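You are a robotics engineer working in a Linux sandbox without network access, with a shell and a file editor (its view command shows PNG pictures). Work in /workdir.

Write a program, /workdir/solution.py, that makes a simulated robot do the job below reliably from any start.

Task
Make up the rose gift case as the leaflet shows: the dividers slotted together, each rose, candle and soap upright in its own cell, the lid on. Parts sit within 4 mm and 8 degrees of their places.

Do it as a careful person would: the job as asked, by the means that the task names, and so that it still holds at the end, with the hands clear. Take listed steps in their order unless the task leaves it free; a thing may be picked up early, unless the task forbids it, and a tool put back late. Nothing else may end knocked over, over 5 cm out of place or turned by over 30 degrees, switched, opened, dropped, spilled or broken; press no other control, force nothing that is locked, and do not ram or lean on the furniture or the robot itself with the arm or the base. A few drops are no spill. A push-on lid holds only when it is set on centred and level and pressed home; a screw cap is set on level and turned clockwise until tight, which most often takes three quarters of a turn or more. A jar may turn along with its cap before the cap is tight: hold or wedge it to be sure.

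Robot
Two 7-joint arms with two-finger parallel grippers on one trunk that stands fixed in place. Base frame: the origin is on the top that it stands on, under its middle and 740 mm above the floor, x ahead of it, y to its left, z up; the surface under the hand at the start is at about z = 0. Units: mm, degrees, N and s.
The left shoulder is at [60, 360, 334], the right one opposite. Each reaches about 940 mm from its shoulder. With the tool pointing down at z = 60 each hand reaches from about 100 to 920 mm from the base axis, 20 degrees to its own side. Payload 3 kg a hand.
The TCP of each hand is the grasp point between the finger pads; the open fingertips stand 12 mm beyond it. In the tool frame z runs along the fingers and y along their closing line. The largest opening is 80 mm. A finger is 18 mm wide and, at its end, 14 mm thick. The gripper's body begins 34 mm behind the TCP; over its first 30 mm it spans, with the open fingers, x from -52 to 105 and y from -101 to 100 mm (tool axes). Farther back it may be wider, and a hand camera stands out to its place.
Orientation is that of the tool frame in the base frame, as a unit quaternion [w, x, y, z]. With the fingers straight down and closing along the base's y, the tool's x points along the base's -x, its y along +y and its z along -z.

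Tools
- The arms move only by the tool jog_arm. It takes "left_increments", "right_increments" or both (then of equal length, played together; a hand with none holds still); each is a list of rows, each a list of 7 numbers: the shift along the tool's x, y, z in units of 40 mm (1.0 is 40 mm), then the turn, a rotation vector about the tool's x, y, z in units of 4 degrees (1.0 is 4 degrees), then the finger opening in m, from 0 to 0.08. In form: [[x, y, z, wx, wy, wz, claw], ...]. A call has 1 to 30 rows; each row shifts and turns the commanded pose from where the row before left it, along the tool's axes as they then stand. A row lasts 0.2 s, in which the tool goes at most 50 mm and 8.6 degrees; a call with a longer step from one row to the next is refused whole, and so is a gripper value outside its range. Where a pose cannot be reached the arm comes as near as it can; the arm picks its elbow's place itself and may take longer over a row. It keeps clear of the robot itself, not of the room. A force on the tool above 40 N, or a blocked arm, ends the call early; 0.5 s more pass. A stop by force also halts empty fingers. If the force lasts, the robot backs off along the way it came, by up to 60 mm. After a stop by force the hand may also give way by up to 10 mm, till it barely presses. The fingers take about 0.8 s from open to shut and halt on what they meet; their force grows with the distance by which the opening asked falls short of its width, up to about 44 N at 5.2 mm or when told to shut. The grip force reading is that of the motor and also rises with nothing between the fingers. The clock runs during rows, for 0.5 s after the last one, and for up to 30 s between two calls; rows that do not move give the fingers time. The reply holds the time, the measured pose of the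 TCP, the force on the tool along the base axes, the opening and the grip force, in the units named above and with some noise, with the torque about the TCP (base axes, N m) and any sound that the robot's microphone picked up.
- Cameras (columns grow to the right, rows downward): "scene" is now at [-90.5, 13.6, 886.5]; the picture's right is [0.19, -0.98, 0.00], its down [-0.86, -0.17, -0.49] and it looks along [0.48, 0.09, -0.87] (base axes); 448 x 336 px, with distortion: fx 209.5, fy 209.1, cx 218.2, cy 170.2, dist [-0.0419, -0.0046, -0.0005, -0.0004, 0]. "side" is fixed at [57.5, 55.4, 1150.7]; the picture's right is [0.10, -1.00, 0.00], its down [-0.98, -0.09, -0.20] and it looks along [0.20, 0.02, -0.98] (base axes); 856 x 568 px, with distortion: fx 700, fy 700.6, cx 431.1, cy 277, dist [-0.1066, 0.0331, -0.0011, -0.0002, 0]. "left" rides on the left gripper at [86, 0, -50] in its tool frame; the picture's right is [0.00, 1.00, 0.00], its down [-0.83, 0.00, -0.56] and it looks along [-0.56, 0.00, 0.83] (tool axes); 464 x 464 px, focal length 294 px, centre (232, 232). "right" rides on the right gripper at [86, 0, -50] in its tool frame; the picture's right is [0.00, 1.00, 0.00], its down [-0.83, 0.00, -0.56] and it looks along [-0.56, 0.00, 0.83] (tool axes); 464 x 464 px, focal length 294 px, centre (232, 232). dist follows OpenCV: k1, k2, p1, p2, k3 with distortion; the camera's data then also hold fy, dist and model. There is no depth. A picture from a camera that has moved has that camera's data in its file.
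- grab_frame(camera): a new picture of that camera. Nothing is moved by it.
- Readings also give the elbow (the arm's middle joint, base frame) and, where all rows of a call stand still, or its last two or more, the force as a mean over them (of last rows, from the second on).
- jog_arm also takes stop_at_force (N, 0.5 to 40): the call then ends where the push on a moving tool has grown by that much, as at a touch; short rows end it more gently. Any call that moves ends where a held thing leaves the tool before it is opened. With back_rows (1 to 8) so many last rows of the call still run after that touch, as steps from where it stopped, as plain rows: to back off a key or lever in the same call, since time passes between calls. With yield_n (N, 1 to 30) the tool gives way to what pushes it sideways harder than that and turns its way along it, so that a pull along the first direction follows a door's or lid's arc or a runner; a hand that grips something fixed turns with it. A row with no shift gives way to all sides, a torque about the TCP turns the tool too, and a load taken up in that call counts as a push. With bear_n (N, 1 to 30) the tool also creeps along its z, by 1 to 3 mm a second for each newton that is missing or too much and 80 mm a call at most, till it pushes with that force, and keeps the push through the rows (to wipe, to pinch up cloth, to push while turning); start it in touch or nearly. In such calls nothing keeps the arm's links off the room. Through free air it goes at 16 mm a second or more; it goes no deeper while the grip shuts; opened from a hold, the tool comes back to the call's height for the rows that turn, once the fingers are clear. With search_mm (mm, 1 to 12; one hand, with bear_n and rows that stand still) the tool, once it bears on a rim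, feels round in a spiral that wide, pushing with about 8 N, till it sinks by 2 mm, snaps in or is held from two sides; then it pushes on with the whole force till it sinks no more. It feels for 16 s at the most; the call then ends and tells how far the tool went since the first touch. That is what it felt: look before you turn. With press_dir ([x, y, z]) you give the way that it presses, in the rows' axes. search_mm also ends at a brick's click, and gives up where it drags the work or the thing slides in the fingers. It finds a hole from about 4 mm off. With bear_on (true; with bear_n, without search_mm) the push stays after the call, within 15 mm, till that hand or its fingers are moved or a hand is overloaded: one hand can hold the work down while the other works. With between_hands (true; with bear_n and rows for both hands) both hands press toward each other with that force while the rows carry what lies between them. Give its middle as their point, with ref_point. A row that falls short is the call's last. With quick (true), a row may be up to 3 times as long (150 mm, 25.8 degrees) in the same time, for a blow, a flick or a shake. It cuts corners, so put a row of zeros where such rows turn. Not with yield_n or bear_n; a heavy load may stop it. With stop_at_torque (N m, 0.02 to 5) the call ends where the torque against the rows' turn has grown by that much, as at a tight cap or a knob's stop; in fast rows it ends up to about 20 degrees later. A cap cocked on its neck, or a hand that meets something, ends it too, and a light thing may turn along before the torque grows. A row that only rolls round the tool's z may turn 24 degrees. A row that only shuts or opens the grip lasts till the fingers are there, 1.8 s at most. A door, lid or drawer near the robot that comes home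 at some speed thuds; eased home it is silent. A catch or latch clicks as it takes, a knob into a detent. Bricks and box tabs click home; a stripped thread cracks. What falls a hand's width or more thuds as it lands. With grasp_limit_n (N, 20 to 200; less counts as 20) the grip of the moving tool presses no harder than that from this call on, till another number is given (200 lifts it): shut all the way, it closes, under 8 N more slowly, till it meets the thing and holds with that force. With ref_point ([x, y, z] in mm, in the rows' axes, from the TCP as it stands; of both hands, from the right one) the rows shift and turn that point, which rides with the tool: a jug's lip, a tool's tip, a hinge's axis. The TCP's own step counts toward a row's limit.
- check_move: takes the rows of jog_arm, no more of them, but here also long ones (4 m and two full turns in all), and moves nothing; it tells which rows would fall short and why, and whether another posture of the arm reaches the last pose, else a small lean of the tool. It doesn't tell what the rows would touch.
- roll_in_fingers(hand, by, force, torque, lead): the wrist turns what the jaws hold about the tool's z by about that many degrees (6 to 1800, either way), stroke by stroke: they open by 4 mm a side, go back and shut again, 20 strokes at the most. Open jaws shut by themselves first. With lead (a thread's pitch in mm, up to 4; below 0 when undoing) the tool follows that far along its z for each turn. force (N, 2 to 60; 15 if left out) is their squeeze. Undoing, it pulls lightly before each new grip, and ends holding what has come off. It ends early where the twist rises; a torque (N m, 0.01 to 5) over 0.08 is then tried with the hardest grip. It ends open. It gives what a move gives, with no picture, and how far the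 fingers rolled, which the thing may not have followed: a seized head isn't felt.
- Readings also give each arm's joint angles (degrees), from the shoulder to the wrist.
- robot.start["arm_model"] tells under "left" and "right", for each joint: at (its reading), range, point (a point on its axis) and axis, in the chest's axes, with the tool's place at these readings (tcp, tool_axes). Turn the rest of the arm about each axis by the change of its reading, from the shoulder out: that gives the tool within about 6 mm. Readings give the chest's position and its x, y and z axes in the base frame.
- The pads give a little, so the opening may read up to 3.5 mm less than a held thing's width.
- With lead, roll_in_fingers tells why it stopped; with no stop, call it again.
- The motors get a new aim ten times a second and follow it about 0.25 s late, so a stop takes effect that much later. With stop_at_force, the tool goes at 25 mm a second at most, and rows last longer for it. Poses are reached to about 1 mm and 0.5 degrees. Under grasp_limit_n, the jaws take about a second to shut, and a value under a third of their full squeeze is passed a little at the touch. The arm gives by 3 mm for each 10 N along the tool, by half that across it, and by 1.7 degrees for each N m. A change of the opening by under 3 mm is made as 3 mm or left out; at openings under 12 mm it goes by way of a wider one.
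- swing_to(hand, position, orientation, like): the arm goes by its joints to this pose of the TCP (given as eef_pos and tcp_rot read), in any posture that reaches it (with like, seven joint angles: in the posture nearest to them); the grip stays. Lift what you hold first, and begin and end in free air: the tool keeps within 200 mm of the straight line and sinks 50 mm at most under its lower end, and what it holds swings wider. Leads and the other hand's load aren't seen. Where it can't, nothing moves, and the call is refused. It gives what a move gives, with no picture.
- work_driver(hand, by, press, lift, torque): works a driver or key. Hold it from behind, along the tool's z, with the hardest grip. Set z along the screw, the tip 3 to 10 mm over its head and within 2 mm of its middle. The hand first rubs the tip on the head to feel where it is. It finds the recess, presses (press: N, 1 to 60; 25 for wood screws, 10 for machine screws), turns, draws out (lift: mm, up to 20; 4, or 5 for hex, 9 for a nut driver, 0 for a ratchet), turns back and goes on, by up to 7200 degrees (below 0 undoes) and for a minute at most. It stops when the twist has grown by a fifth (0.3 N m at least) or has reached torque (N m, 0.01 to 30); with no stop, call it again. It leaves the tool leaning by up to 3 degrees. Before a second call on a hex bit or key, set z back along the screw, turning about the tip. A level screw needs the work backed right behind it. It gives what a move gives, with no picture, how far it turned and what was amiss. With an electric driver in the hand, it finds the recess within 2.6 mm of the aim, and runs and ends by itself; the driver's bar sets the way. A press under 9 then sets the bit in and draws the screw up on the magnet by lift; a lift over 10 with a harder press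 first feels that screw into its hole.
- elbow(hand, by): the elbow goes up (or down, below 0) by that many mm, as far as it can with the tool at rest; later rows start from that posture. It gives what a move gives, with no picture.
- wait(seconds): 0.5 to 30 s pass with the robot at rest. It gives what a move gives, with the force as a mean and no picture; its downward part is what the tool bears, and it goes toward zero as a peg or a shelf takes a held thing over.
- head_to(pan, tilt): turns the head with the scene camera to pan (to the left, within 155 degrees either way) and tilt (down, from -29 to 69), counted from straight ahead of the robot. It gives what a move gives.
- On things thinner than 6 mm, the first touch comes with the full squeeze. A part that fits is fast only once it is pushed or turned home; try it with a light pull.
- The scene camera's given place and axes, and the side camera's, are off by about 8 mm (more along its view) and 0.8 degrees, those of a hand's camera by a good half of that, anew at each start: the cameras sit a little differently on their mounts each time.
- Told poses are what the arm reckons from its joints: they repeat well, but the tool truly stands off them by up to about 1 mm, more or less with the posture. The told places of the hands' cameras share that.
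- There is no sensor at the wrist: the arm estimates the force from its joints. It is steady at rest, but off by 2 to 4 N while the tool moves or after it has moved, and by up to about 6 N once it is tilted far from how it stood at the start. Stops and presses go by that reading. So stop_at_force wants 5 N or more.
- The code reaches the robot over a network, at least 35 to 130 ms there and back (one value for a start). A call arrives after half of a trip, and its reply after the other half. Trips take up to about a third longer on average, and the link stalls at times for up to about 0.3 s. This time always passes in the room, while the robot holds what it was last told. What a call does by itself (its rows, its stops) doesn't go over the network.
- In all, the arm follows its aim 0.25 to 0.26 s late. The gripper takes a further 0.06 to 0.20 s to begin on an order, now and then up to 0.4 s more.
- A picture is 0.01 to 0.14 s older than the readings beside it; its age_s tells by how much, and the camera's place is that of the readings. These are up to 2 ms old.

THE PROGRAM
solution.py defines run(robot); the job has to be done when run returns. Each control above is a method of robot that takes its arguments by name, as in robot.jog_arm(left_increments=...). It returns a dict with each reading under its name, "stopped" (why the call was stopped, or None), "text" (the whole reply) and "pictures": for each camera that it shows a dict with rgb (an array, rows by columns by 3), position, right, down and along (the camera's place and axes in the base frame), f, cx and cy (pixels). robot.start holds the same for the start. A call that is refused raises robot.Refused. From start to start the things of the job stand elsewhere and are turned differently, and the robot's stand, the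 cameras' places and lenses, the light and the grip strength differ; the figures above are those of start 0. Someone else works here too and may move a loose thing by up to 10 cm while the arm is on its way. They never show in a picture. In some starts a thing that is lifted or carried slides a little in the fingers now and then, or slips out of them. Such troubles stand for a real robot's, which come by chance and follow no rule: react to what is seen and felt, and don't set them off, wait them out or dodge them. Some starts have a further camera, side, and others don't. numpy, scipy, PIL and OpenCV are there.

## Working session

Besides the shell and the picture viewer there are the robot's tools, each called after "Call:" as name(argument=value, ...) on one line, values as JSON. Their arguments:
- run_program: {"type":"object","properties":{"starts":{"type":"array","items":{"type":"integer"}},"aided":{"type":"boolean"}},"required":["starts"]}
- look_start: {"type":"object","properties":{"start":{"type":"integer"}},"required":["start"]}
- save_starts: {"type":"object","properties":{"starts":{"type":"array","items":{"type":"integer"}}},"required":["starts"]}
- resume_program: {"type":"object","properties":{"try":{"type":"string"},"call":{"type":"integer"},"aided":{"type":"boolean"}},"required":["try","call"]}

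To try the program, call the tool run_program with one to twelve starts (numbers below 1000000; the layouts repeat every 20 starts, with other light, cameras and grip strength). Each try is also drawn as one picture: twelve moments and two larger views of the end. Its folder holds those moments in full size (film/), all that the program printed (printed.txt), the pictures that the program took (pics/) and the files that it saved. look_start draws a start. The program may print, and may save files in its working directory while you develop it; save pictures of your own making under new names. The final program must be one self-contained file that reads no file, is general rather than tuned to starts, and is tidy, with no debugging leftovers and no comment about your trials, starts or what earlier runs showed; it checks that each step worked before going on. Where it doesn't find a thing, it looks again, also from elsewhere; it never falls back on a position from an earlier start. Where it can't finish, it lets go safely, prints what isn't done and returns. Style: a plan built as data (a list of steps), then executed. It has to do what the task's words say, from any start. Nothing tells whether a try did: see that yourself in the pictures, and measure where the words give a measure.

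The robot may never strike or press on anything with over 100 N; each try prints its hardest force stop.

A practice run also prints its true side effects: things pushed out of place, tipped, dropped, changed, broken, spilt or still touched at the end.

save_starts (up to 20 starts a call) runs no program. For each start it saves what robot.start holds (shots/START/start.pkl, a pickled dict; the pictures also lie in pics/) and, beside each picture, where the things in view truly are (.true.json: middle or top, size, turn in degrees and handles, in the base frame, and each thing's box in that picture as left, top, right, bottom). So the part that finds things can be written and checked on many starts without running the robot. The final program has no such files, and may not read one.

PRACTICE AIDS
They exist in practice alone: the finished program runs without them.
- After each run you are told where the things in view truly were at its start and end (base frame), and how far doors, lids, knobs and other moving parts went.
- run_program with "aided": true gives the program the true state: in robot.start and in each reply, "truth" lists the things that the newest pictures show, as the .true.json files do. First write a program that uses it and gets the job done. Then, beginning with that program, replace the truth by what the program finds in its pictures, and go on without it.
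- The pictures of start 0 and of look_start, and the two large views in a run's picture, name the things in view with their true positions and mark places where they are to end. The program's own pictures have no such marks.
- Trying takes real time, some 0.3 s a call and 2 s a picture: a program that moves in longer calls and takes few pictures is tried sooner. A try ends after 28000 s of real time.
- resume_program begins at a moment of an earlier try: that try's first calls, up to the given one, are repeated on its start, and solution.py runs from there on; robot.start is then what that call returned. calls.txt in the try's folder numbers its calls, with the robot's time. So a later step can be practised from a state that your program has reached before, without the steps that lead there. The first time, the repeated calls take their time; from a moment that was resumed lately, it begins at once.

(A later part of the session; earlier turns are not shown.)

View /workdir/v/a.png

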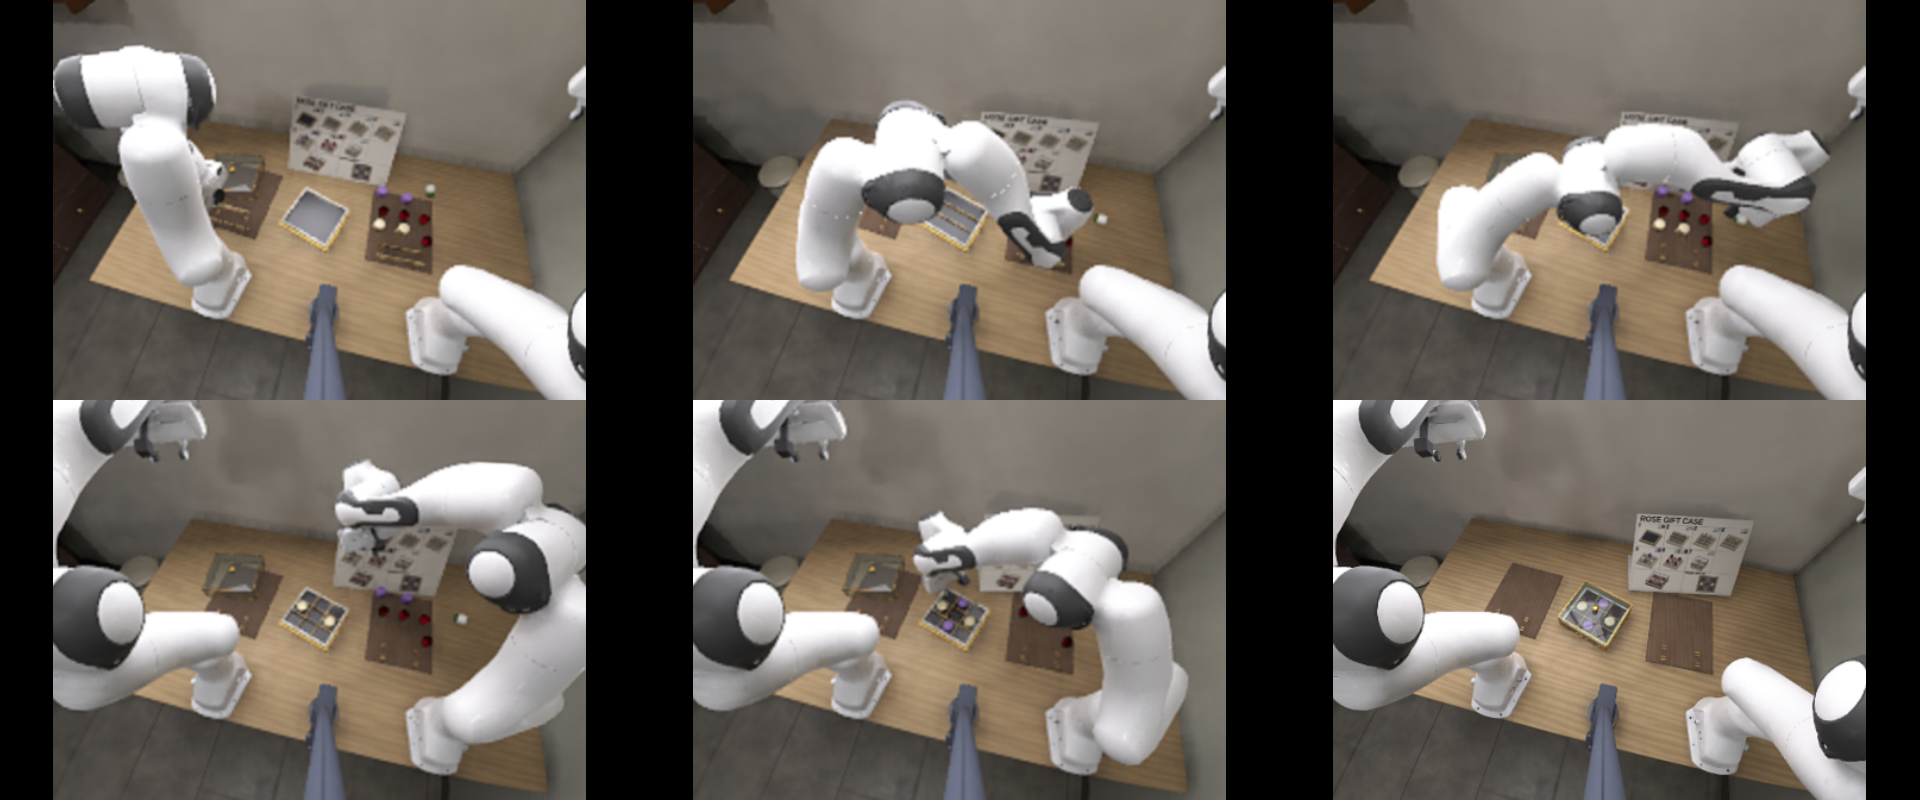

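View /workdir/v/b.png

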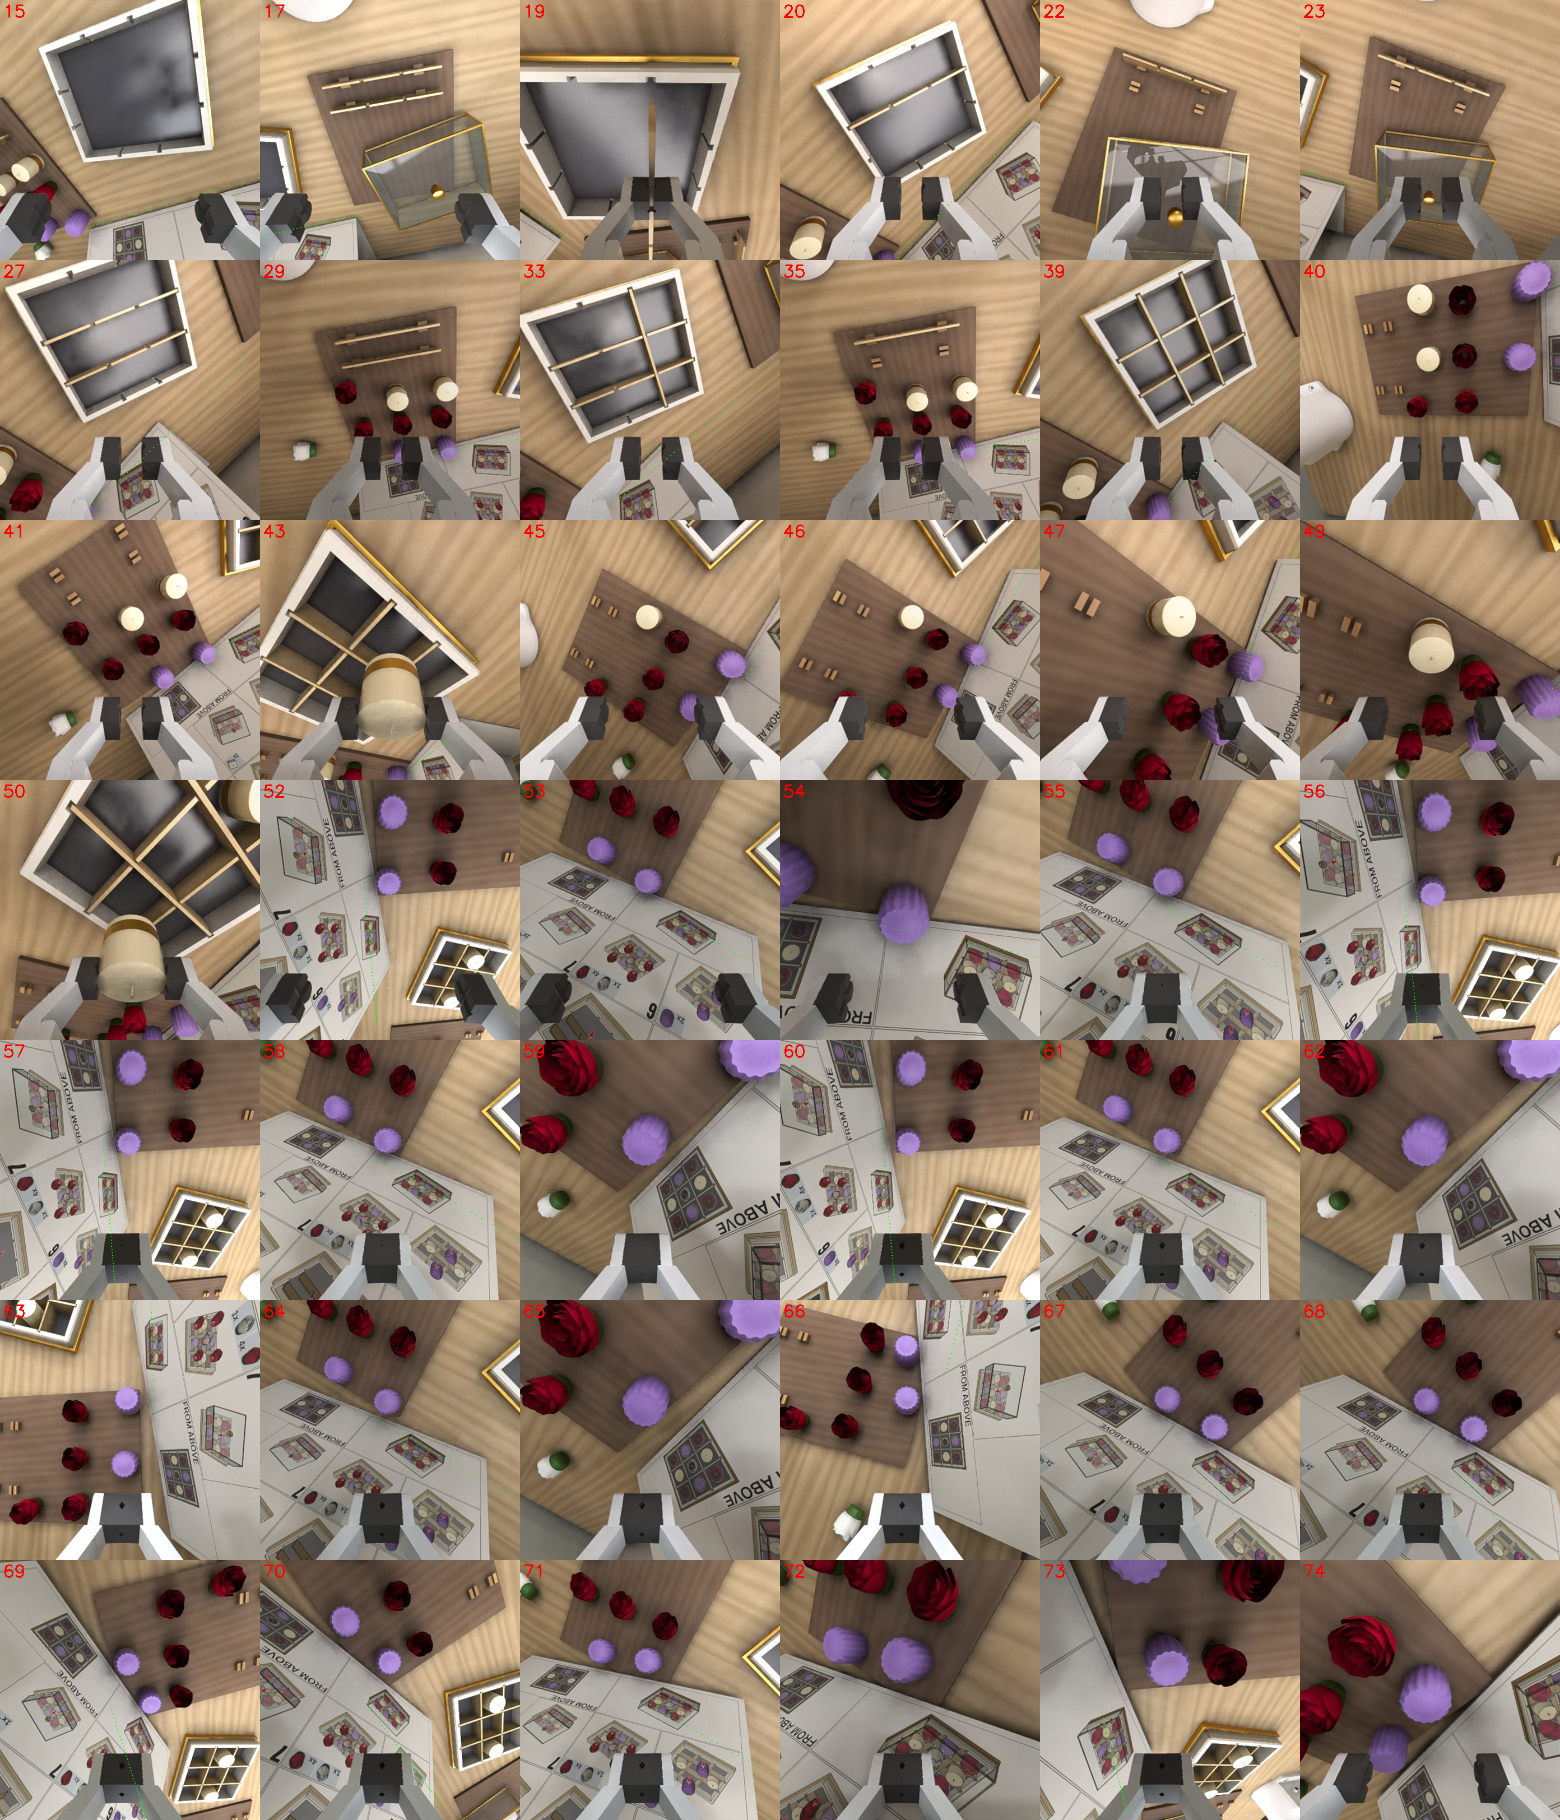

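```bash
cd /workdir; ls; wc -l src/*; cat runs/030_start59/log.txt | cut -c1-200 | sed -n 1,220p
```

```text
build.sh
cc.py
clean.py
dev.py
dev_case.py
e.py
e1.py
e2.py
e3.py
e4.py
e5.py
e6.py
e7.py
ed.py
ends.py
feas.py
final.py
kin_test.py
lg.sh
lib0.py
lint.py
mont.py
off.py
p1.py
par.sh
pics
runs
sets.py
sh.py
shots
show.py
solution.py
src
src_012
src_015
src_016
src_017
src_019
src_026
src_028
src_030
start0
t1.py
t10.py
t11.py
t12.py
t13.py
t14.py
t15.py
t16.py
t17.py
t18.py
t19.py
t2.py
t20.py
t21.py
t22.py
t23.py
t24.py
t25.py
t26.py
t27.py
t28.py
t29.py
t3.py
t30.py
t31.py
t4.py
t40.py
t41.py
t42.py
t43.py
t44.py
t45.py
t46.py
t47.py
t48.py
t49.py
t5.py
t50.py
t51.py
t52.py
t6.py
t60.py
t61.py
t62.py
t63.py
t64.py
t65.py
t7.py
t70.py
t71.py
t72.py
t73.py
t8.py
t9.py
t_dbg.py
t_exh.py
t_plan.py
t_plan2.py
t_sur.py
truth.py
v
x
   273 src/a_geom.py
   399 src/b_motion.py
    78 src/c_parts.py
    74 src/collect.py
   168 src/d2_fallen.py
   593 src/d_vision.py
   328 src/e_scene.py
   704 src/f_job.py
    27 src/probe.py
    76 src/z_dev.py
  2720 total
  ## 1 jog_a r 1.2 [ 519.3 -282.5  330.4] [  6 -14   4 134   1  60   9] 3 F [ 0.2 -0.7 -0.7] w 80.0  
  ## 2 jog_a l 2.4 [520.2 221.2 330. ] [ 11 -11   5 132   1  60  16] 3 F [ 0.3 -0.4 -0.6] w 80.0  
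  ## 3 swing r 4.8 [ 400.5 -469.2  559.9] [-13 -33  -3 117  -2  96   4] 0 F [-0.4  0.2 -0.4] w 80.0  
  ## 4 swing l 7.5 [430.3 467.2 356.2] [-55 -14  36 125   5  94  -5] 0 F [1.6 0.3 0.1] w 80.0  
  pic 0 <genexpr>/prepare/survey
  ## 8 jog_a l 11.1 [427.1 217.3 355.4] [-38 -17  54 123  10  95 -13] 8 F [0.9 0.  0. ] w 80.0  
  pic 1 <genexpr>/prepare/survey
  ## 12 jog_a l 14.4 [411.5 -13.6 356.5] [-12  23  68  98 -14 100  11] 7 F [ 0.5 -0.8  0.9] w 80.0  
  pic 2 <genexpr>/prepare/survey
  ## 16 jog_a l 17.9 [382.4  59.9 278. ] [-30   4  74 123  -2  83   0] 4 F [-0.1  0.6 -1. ] w 80.0  
  pic 3 <genexpr>/prepare/calibrate
  ## 20 jog_a l 20.8 [385.   59.8 144.8] [-16  30  58 125 -19  72  12] 5 F [0.7 1.1 1.2] w 80.0  
  pic 4 <genexpr>/prepare/calibrate
  ## 23 swing l 24.3 [359.3  91.5 186.1] [ 10  -6  30 147  14  50  79] 0 F [ 0.3  0.8 -1.7] w 80.0  
  pic 5 <genexpr>/prepare/calibrate
  ## 26 swing l 28.1 [325.3  61.7 140.7] [-36 -19  93 150   9  39   9] 0 F [ 0.8 -1.4  0.3] w 80.0  
  pic 6 <genexpr>/prepare/calibrate
  ## 29 swing l 31.0 [324.6  61.9 230.3] [-11 -27  65 147  12  54   3] 0 F [ 0.4 -1.   0.2] w 80.0  
  ## 30 swing l 33.1 [249.9 103.1 156.3] [-50  22 104 151 -28  65  -7] 0 F [0.8 0.1 0.5] w 80.0  
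  ## 31 swing l 34.7 [306.8  94.9 278.1] [-73  49 127 154 -49  71 -14] 0 F [1.1 0.2 0.5] w 80.0  
  ## 32 swing l 35.8 [306.8  94.6 188.3] [-69  38 114 158 -58  55 -10] 0 F [ 0.9 -0.8  2. ] w 80.0  
  pic 7 <genexpr>/prepare/calibrate
pads [ 0.4 -0.3  0.3 -0.1] [1.]
  ## 35 swing l 40.3 [419.4 305.9 158.9] [-55  11  74 142 -35  71  -6] 0 F [-0.1  1.4  1.6] w 80.0  
  ## 36 swing l 43.0 [399.6 469.5 560.8] [-26 -34   5 117   3  96  -2] 0 F [ 0.6  0.1 -0.2] w 80.0  
  ## 38 jog_a r 45.8 [ 429.4 -467.7  355.8] [-12 -12  -4 125  -1  94   2] 7 F [0.  2.6 2.2] w 80.0  
  pic 8 <genexpr>/prepare/survey
  ## 42 jog_a r 49.3 [ 427.4 -217.6  357.2] [  6 -10  14 124   2  94  -4] 8 F [-0.2 -0.9 -0.3] w 80.0  
  pic 9 <genexpr>/prepare/survey
  ## 46 jog_a r 52.5 [413.   14.2 359.1] [21 12 27 98 -2 98  0] 7 F [-0.3  0.9  0.6] w 80.0  
  pic 10 <genexpr>/prepare/survey
  ## 50 jog_a r 56.2 [380.9 150.6 281. ] [ 34  33  30  82 -11  95   6] 6 F [-0.2 -0.4  0.7] w 80.0  
  pic 11 <genexpr>/prepare/calibrate
  ## 54 jog_a r 59.1 [384.5 150.7 149.6] [ 34  43  28  85 -11  85   4] 5 F [-0.7 -0.7  0.8] w 80.0  
  pic 12 <genexpr>/prepare/calibrate
  ## 57 swing r 62.6 [302.1 100.5 186.1] [ -9  28  76 131 -54  52 -12] 0 F [0.7 0.7 0.5] w 80.0  
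  pic 13 <genexpr>/prepare/calibrate
  ## 60 swing r 66.2 [323.1 148.2 135.3] [ 48  29  20 109 -30  63  34] 0 F [-0.9 -0.2 -0.1] w 80.0  
  pic 14 <genexpr>/prepare/calibrate
  ## 63 swing r 69.4 [378.2 118.8 182.8] [ 48  23   6 108   9  64  84] 0 F [-0.1  0.1 -0.2] w 80.0  
  pic 15 <genexpr>/prepare/calibrate
pads [-0.4  0.1  0.5  0.1] [1.]
lid [431.6 459.    5.8] 3.67 527 661
[-710.  785.] [('case', 331.0, 98.0, 0.0, 0), ('leaflet', 534.0, 56.0, 0.0, 0), ('lid', 432.0, 459.0, 6.0, 4), ('long divider', 266.0, 412.0, 21.0, 0), ('long divider', 226.0, 415.0, 21.0, 0), ('short
===== long divider at (0, 0.5)
  state 0 call 65 
  ## 66 swing r 79.8 [360.5 370.8 211.4] [49 57 20 55 22 70 99] 0 F [ 0.  -1.2 -0.7] w 80.0  
  pic 16 attempt/find/look_around/pair_over
  ## 69 swing r 82.5 [266.4 405.2 238.1] [65 55 16 50 -4 74 89] 0 F [0.1 1.1 0.8] w 80.0  
  pic 17 attempt/find/look_around/pair_over
lid [430.3 458.5   6.1] 2.58 389 508
found [('lid', 430.0, 458.0, 6.0, 3), ('long divider', 264.0, 412.0, 21.0, 0), ('long divider', 224.0, 417.0, 21.0, 0)]
choose 97 [('l', 26), ('l', 17), ('l', 7)]
hold left long divider [264.  411.5  21. ] [45. -0. 28.] 180.0 -0.0 [  40.7   15.2  -78.2  159.8 -137.8  -22.4    8.5]
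  ## 72 swing r 90.9 [ 584.8 -187.5  517.1] [19 -1  0 93 -2 88 35] 0 F [-0.1 -0.5 -0.3] w 80.0  
  ## 73 swing r 93.3 [ 401.1 -468.8  560.2] [-13 -33  -3 117  -2  96   4] 0 F [-0.7 -0.2  0.1] w 80.0  
  ## 74 jog_a l 94.9 [399.9 470.2 560. ] [-26 -34   5 117   3  96  -2] 2 F [ 0.6 -1.4 -0.3] w 11.9  
  ## 75 swing l 97.8 [500.7 612.4 218.1] [ 13  -2 -44 144 -87  20   5] 0 F [ 0.7 -1.1  2.1] w 11.9  
  ## 76 swing l 99.8 [267.2 456.6  95.9] [  41   16  -79  160 -137  -23    7] 0 F [2. 0. 0.] w 11.9  
  pic 18 attempt/take
divider [ 0.  -1.5  0.3] 88 90 1.3
  ## 81 jog_a l 101.9 [268.9 457.9  93.1] [  38   16  -77  160 -135  -23    6] 1 F [ 1.  -1.4 -0.1] w 11.9  
  ## 82 jog_a l 104.9 [268.5 456.9  35.4] [ -19   14  -25  165 -109   -6  -28] 12 F [ 0.2  1.1 -1.1] w 11.9  
  ## 83 jog_a l 105.6 [269.3 458.2  35.5] [ -20   14  -24  165 -110   -6  -28] 1 F [-1.5  1.4  0.8] w 11.9  
  ## 84 jog_a l 106.4 [269.  457.   36.5] [ -19   14  -26  165 -110   -7  -28] 1 F [-1.   1.4 -1.6] w 11.9  
  ## 85 jog_a l 107.6 [268.9 457.1  36.5] [ -19   14  -26  165 -110   -7  -28] 2 F [-0.9  1.3 -1.6] w 2.2  
gripped 2.2
  ## 86 jog_a l 108.5 [268.5 457.2  48.8] [   4   16  -47  164 -114  -13  -21] 2 F [1.  1.6 0. ] w 2.2  
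  ## 87 jog_a l 109.9 [268.7 456.8  98.6] [  42   15  -79  160 -138  -23    9] 4 F [ 0.  -0.1 -0.7] w 2.2  
  ## swing_to REFUSED it found no way there; nothing moved
  ## from [  42.   15.  -79.  160. -138.  -23.    9.] [269. 457.  99.] to [  1. -58.  -4. 163. -66.  -7. -61.] [430. 277. 554.]
  ## 88 swing l 113.8 [442.3 327.4 254. ] [  22  -20  -43  161 -104  -16  -24] 0 F [-0.8 -0.8 -0.4] w 2.2  
  ## swing_to REFUSED it found no way there; nothing moved
  ## from [  22.  -20.  -43.  161. -104.  -16.  -24.] [442. 327. 254.] to [-17. -89.  28. 164. -36.  -0. -90.] [333. 199. 651.]
  ## swing_to REFUSED it found no way there; nothing moved
  ## from [  22.  -20.  -43.  161. -104.  -16.  -24.] [442. 327. 254.] to [  3. -54.  -8. 162. -70.  -8. -57.] [441. 283. 529.]
  ## 89 swing l 115.2 [467.9 305.6 381.1] [ 13 -35 -27 161 -91 -12 -36] 0 F [ 0.  -1.4 -1. ] w 2.2  
  ## swing_to REFUSED it found no way there; nothing moved
  ## from [ 13. -35. -27. 161. -91. -12. -36.] [468. 306. 381.] to [-17. -89.  28. 164. -36.  -0. -90.] [333. 199. 651.]
  ## 90 swing l 116.8 [417.3 270.1 575.9] [ -2 -62   0 162 -67  -6 -61] 0 F [ 1.9 -2.4 -1.2] w 2.2  
  ## swing_to REFUSED it found no way there; nothing moved
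  ## from [ -2. -62.  -0. 162. -67.  -6. -61.] [417. 270. 576.] to [-17. -89.  28. 164. -36.  -0. -90.] [333. 199. 651.]
  ## 91 swing l 117.9 [377.6 242.9 625.2] [ -8 -74  12 163 -52  -4 -74] 0 F [ 0.5 -2.   0.9] w 2.2  
  ## swing_to REFUSED it found no way there; nothing moved
  ## from [ -8. -74.  12. 163. -52.  -4. -74.] [378. 243. 625.] to [-17. -89.  28. 164. -36.  -0. -90.] [333. 199. 651.]
  ## 92 swing l 119.0 [352.8 221.2 643.9] [-12 -81  20 163 -46  -1 -81] 0 F [ 1.3 -3.7 -1.2] w 2.2  
  ## 93 swing l 121.7 [333.5 199.4 651.3] [ 36 -70  10 157 -96  50 -58] 0 F [ 0.4 -3.5 -0.4] w 2.2  
  ## swing_to REFUSED it found no way there; nothing moved
  ## from [ 36. -70.  10. 157. -96.  50. -58.] [334. 199. 651.] to [ -25.   19.   65.  155.  -77.   46. -161.] [347. 141.  74.]
  ## 94 swing l 124.1 [456.5 156.2 321.1] [   7  -25   37  156  -87   49 -109] 0 F [ 0.5 -2.5  0.7] w 2.2  
  ## 95 swing l 127.8 [294.   76.3  83.8] [ -39   39   78  154  -72   45 -184] 0 F [ 0.4 -0.6  0.3] w 2.2  
  ## 96 swing l 128.7 [290.7  64.6  93.5] [ -41   42   80  154  -72   44 -188] 0 F [-0.1  1.4  0.3] w 2.2  
  pic 19 attempt/set_in/hover_over/measure_hold
side 0.67 2
shift -1.5
case [ 0.7 -1.4 -0.5  0.  -0.   0.1] 0.81
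  ## 100 jog_a l 130.9 [291.   63.7  76.6] [ -37   43   75  153  -75   43 -187] 2 F [ 0.9 -0.4  0.6] w 2.2  
  ## 101 jog_a l 131.7 [292.   63.9  76. ] [ -37   43   75  153  -75   43 -186] 1 F [ 0.9 -1.2  0. ] w 2.2  
  ## 102 jog_a l 132.5 [291.1  62.6  75.7] [ -37   43   75  153  -75   43 -186] 1 F [ 0.4 -0.3 -0.1] w 2.2  
  ## 103 jog_a l 133.2 [292.1  64.   75.8] [ -37   43   75  153  -75   43 -186] 1 F [-0.9 -0.4 -0.5] w 2.2  
  ## 104 jog_a l 137.1 [291.2  63.5  35.6] [ -29   46   64  150  -83   41 -181] 15 F [0.8 1.5 1.2] w 2.2 stopped in row 15 (left hand): the force on the tool changed by as much as was asked; the comma
lowered [-0.3  0.   1.6]
  ## 105 jog_a l 138.3 [291.2  63.5  35.5] [ -29   46   64  150  -83   41 -181] 2 F [1.2 1.4 0.9] w 12.2  
  ## 106 jog_a l 139.9 [291.2  63.9  95.1] [ -41   41   80  154  -71   44 -189] 5 F [ 1.6 -1.   1. ] w 12.2  
  ## 107 swing l 144.5 [324.7  68.5 171.7] [-38  -5  91 143 -10  57 -30] 0 F [ 1.4 -0.8 -0.5] w 12.2  
  ## 108 swing l 146.2 [306.   45.7 180.2] [-36 -16  92 140   5  60   9] 0 F [ 1.3 -1.2  0.2] w 12.2  
  pic 20 attempt/check/inspect/pair_over
  ## 112 jog_a l 149.3 [387.3  84.5 168.2] [-86 -24 119 126  28  80 -34] 6 F [ 0.6  0.8 -0.1] w 12.2  
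  pic 21 attempt/check/inspect/pair_over
case [ 0.   0.7 -0.4 -0.   0.   0. ] 0.87
case [-0.7  1.  -0.3 -0.  -0.  -0. ] 0.87
sunk [ 1.8 -0.4 -0.5] [-0.  -0.1  0.1] [1. 1.] [86 86]
offset 1.92
===== long divider at (0, -0.5)
  state 1 call 114 
  ## 115 swing l 152.8 [372.8 427.5 208.7] [-84 -13  72 142   7  81  -4] 0 F [ 0.9 -0.2  0.3] w 12.2  
  pic 22 attempt/find/look_around/pair_over
  ## 118 swing l 156.7 [253.1 392.7 184. ] [-128   50  106  161  -29   88   22] 0 F [ 0.6  2.6 -0.9] w 12.2  
  ## 119 swing l 158.4 [264.5 435.6 236.6] [-151   80  123  170  -46   91   35] 0 F [ 0.3  0.3 -0.7] w 12.2  
  pic 23 attempt/find/look_around/pair_over
lid [430.9 459.2   6.3] 2.84 341 441
found [('lid', 431.0, 459.0, 6.0, 3), ('long divider', 225.0, 415.0, 21.0, 0)]
choose 85 [('l', 14), ('l', 13), ('l', 11)]
hold left long divider [225.4 415.5  21. ] [72. -0. 28.] 180.0 -0.0 [  30.2   10.7  -77.9  161.  -147.2  -19.6    7. ]
  ## 122 jog_a l 163.7 [264.7 435.5 236.6] [-151   80  123  170  -46   91   35] 2 F [ 0.4  0.2 -0.8] w 12.2  
  ## 123 swing l 169.1 [593.1 200.  479.6] [-110   30  124  133   78   37   30] 0 F [ 0.8 -0.5 -0.1] w 12.2  
  ## 124 swing l 172.2 [319.2 495.7  97.8] [-100   12   78  156  142  -10   75] 0 F [ 0.  -0.5  0.4] w 12.2  
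  ## 125 swing l 173.2 [231.9 487.   95.7] [-99   9  72 160 152 -19  86] 0 F [ 0.9 -0.5 -1.3] w 12.2  
  pic 24 attempt/take
divider [ 0.  -0.6  0.1] 89 90 -0.1
  ## 130 jog_a l 176.1 [229.6 487.8  93.3] [-98  10  71 160 151 -19  87] 1 F [ 1.1 -0.9  1.7] w 12.2  
  ## 131 jog_a l 179.2 [230.2 487.5  36.2] [-37  15  16 162 134  -6 110] 12 F [ 0.5 -0.3  0.2] w 12.2  
  ## 132 jog_a l 180.0 [231.3 486.8  35.8] [-37  15  17 162 134  -6 111] 1 F [ 0.6  0.1 -0.7] w 12.2  
  ## 133 jog_a l 181.4 [231.1 486.9  35.6] [-36  15  15 162 134  -5 111] 2 F [-0.2  1.   0.7] w 2.2  
gripped 2.2
  ## 134 jog_a l 182.3 [231.2 487.9  47.7] [-50  13  28 162 134  -9 109] 2 F [ 1.6 -1.1 -1.3] w 2.2  
  ## 135 jog_a l 183.7 [231.  487.6  97.4] [-93   7  63 159 161 -18  73] 4 F [ 0.  -0.1  0.7] w 2.2  
  ## swing_to REFUSED it found no way there; nothing moved
  ## from [-93.   7.  63. 159. 161. -18.  73.] [231. 488.  97.] to [-40. -12.  34. 158.  86.   9.   9.] [465. 483. 203.]
  ## swing_to REFUSED it found no way there; nothing moved
  ## from [-93.   7.  63. 159. 161. -18.  73.] [231. 488.  97.] to [-68.  -2.  49. 159. 125.  -6.  43.] [330. 552. 126.]
  ## 136 swing l 189.1 [263.2 528.5 102.8] [-87   3  63 160 143 -13  63] 0 F [ 0.4 -1.6 -0.5] w 2.2  
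  ## swing_to REFUSED it found no way there; nothing moved
  ## from [-87.   3.  63. 160. 143. -13.  63.] [263. 528. 103.] to [-40. -12.  34. 158.  86.   9.   9.] [465. 483. 203.]
  ## 137 swing l 191.0 [360.5 550.9 140.1] [-64  -4  47 159 117  -3  37] 0 F [-0.6 -0.6 -0.1] w 2.2  
  ## 138 swing l 193.3 [465.2 483.1 202.7] [-38 -12  32 158  85   8   9] 0 F [-0.1 -0.6  1. ] w 2.2  
  ## 139 swing l 196.9 [380.4 157.3 183.1] [ 17 -14  16 159   7  35 -82] 0 F [ 0.4 -0.9  0.1] w 2.2  
  ## 140 swing l 198.2 [380.5 157.2  93. ] [ 14   4  17 160  -4  17 -73] 0 F [ 0.2 -0.4  0.7] w 2.2  
  pic 25 attempt/set_in/hover_over/measure_hold
side -0.19 17
shift 0.7
case [ 0.4 -0.6 -0.5 -0.   0.1  0.1] 0.76
  ## 144 jog_a l 200.4 [380.2 156.1  75.5] [ 15   8  15 159  -8  13 -71] 2 F [ 1.2 -1.5  1. ] w 2.2  
  ## 145 jog_a l 201.2 [381.2 156.3  75.4] [ 16   8  15 159  -9  14 -69] 1 F [-0.1  1.  -0.2] w 2.2  
  ## 146 jog_a l 201.9 [381.  156.1  74.2] [ 16   8  15 159 -10  14 -70] 1 F [ 0.3 -0.6  0.3] w 2.2  
  ## 147 jog_a l 202.7 [380.  157.3  75.2] [ 14   8  16 159  -7  14 -72] 1 F [ 0.8 -0.8  0.7] w 2.2  
  ## 148 jog_a l 206.3 [380.4 156.3  33.9] [ 20  17   8 157 -16   7 -65] 15 F [1.  0.8 3.4] w 2.2  
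lowered [-0.3 -0.2  0.8]
  ## 149 jog_a l 207.5 [380.3 156.3  33.9] [ 20  17   8 157 -16   7 -65] 2 F [0.9 0.8 1.4] w 12.2  
  ## 150 jog_a l 209.0 [380.3 156.6  93.7] [ 12   4  19 160  -3  17 -75] 5 F [ 0.5 -0.3  1.3] w 12.2  
  ## 151 swing l 211.3 [441.5  70.6 167.1] [ 14  22  20 115   4  77 -12] 0 F [ 0.   0.9 -0.8] w 12.2  
  pic 26 attempt/check/inspect/pair_over
  ## 155 jog_a l 214.5 [360.2  29.5 180.9] [ 28   8  24 132 -17  63  25] 6 F [ 1.8 -0.6  1.6] w 12.2  
  pic 27 attempt/check/inspect/pair_over
case [-0.4  0.6 -0.6 -0.  -0.1 -0.1] 0.89
case [-0.3  0.4 -0.5 -0.   0.1 -0.1] 0.87
sunk [ 1.7  0.1 -0.3] [-0.   0.   0.3] [1. 1.] [86 86]
offset 1.89
===== short divider at (0.5, 0)
  state 2 call 157 
  ## 158 swing l 219.3 [ 313.4 -288.1  226.4] [ 61  60  20  39 -15 108 -31] 0 F [ 1.4 -0.8  1.4] w 12.2  
  pic 28 attempt/find/look_around/pair_over
  ## 161 swing l 223.5 [ 270.8 -240.3  238.6] [61 24  9 98  4 64 58] 0 F [ 0.7 -0.4 -0.7] w 12.2  
  pic 29 attempt/find/look_around/pair_over
found [('short divider', 270.0, -229.0, 21.0, 0), ('short divider', 230.0, -230.0, 21.0, 0), ('red rose', 314.0, -318.0, 28.0, 0), ('red rose', 405.0, -308.0, 27.0, 12), ('red rose', 405.0, -152.0, 28
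choose 164 [('r', 55), ('r', 52), ('r', 53), ('l', 125), ('l', 125), ('l', 125)]
hold left short divider [ 269.6 -228.5   21. ] [12. -0. 24.] 180.0 -0.0 [ 64.6  31.2   5.5 113.1  -4.9  35.9 -16.6]
  ## 164 jog_a l 230.1 [ 270.8 -240.5  238.5] [61 24  9 98  4 64 58] 2 F [ 0.7 -0.5 -0.6] w 12.2  
  ## 165 swing l 232.7 [ 269.  -216.5   92. ] [ 65  31   6 113  -5  36 -17] 0 F [0.2 0.2 0.8] w 12.2  
  pic 30 attempt/take
divider [ 0.  -0.4  0.1] 81 81 -1.7
  ## 170 jog_a l 234.9 [ 270.3 -217.8   88.6] [ 65  32   5 112  -5  36 -16] 1 F [ 1.2 -0.2  0.4] w 12.2  
  ## 171 jog_a l 237.9 [ 270.4 -217.7   31.3] [ 65  39   5 111  -6  31 -16] 12 F [ 1.2  0.3 -0.3] w 12.2  
  ## 172 jog_a l 238.7 [ 270.3 -218.2   31.8] [ 65  39   4 111  -6  30 -16] 1 F [ 0.9 -0.5  1.8] w 12.2  
  ## 173 jog_a l 239.4 [ 269.9 -218.3   32.3] [ 65  39   5 111  -6  30 -16] 1 F [-0.5  0.7  0.6] w 12.2  
  ## 174 jog_a l 240.2 [ 270.  -218.5   32.3] [ 65  39   5 111  -6  31 -16] 1 F [0.  0.2 0.9] w 12.2  
  ## 175 jog_a l 241.3 [ 270.  -218.5   32.3] [ 65  39   5 111  -6  31 -16] 2 F [0.  0.2 0.9] w 2.5  
gripped 2.5
  ## 176 jog_a l 242.3 [ 269.4 -217.8   43.6] [ 65  37   5 111  -6  32 -16] 2 F [-1.  -0.8  0.2] w 2.5  
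  ## 177 jog_a l 243.7 [ 269.8 -218.2   93.8] [ 64  31   6 112  -5  37 -16] 4 F [ 0.  -0.5 -1.2] w 2.5  
  ## 179 jog_a l 247.8 [351.4 123.6  90.7] [  16    4   22  161   -7   16 -154] 16 F [-1.  -0.4  1. ] w 2.5  
  pic 31 attempt/set_in/hover_over/measure_hold
side 0.72 17
shift 0.3
case [ 0.5 -0.8 -0.5  0.  -0.   0. ] 0.83
  ## 182 jog_a l 250.0 [351.6 123.3  73.2] [  17    8   19  160  -14   12 -150] 2 F [-0.4 -0.2  1. ] w 2.5  
  ## 183 jog_a l 250.8 [352.8 122.8  71.5] [  17    8   19  160  -14   12 -150] 1 F [-0.9 -0.6  1.5] w 2.5  
  ## 184 jog_a l 254.3 [352.9 122.9  29.1] [  28   18    6  157  -23    5 -143] 15 F [ 0.  -0.8  0.7] w 2.5  
lowered [ 0.1  0.3 -0.7]
  ## 185 jog_a l 255.7 [352.8 123.   29. ] [  28   18    6  157  -23    5 -143] 2 F [-0.3 -0.8  0.6] w 12.5  
  ## 186 jog_a l 257.2 [352.9 123.2  89.6] [  16    4   22  160   -7   16 -155] 5 F [ 0.1 -1.3  0.5] w 12.5  
  ## 187 swing l 261.3 [427.4 110.4 166.7] [ 23  16   7 122   8  76 -16] 0 F [1.5 1.3 0.7] w 12.5  
  pic 32 attempt/check/inspect/pair_over
  ## 191 jog_a l 264.4 [346.7  69.4 181.8] [ 36   1  14 140 -13  60  24] 6 F [ 0.7 -0.6  0.4] w 12.5  
  pic 33 attempt/check/inspect/pair_over
case [-0.8  0.8 -0.4 -0.  -0.1  0. ] 0.89
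case [-0.3  0.6 -0.5 -0.   0.  -0. ] 0.91
sunk [-0.  -0.  -0.7] [0.  0.1 0.1] [1. 1.] [77 77]
offset 0.87
===== short divider at (-0.5, 0)
  state 3 call 193 
  ## 194 swing l 269.5 [ 313.6 -287.6  225.8] [ 61  60  19  39 -14 108 -31] 0 F [1.2 2.  0.7] w 12.5  
  pic 34 attempt/find/look_around/pair_over
  ## 197 swing l 273.7 [ 271.2 -240.7  238. ] [60 25 10 98  3 65 59] 0 F [ 1.5 -0.3  0.7] w 12.5  
  pic 35 attempt/find/look_around/pair_over
found [('short divider', 230.0, -229.0, 21.0, 0), ('red rose', 314.0, -317.0, 28.0, 0), ('red rose', 404.0, -309.0, 29.0, 15), ('red rose', 405.0, -152.0, 28.0, 16), ('red rose', 404.0, -230.0, 29.0, 
choose 84 [('r', 55), ('r', 52), ('r', 50), ('l', 121), ('l', 122), ('l', 116)]
hold left short divider [ 229.8 -228.5   21. ] [45. -0. 24.] 180.0 -0.0 [ 63.9  25.8   8.5 123.   -7.   31.6 -12.3]
  ## 200 jog_a l 280.9 [ 271.  -240.6  238.1] [60 25 10 98  3 65 59] 2 F [1.6 0.3 0.3] w 12.5  
  ## 201 swing l 283.4 [ 229.2 -183.    91.7] [ 61  26  11 123  -9  31 -11] 0 F [ 1.5 -1.3  0.6] w 12.5  
```

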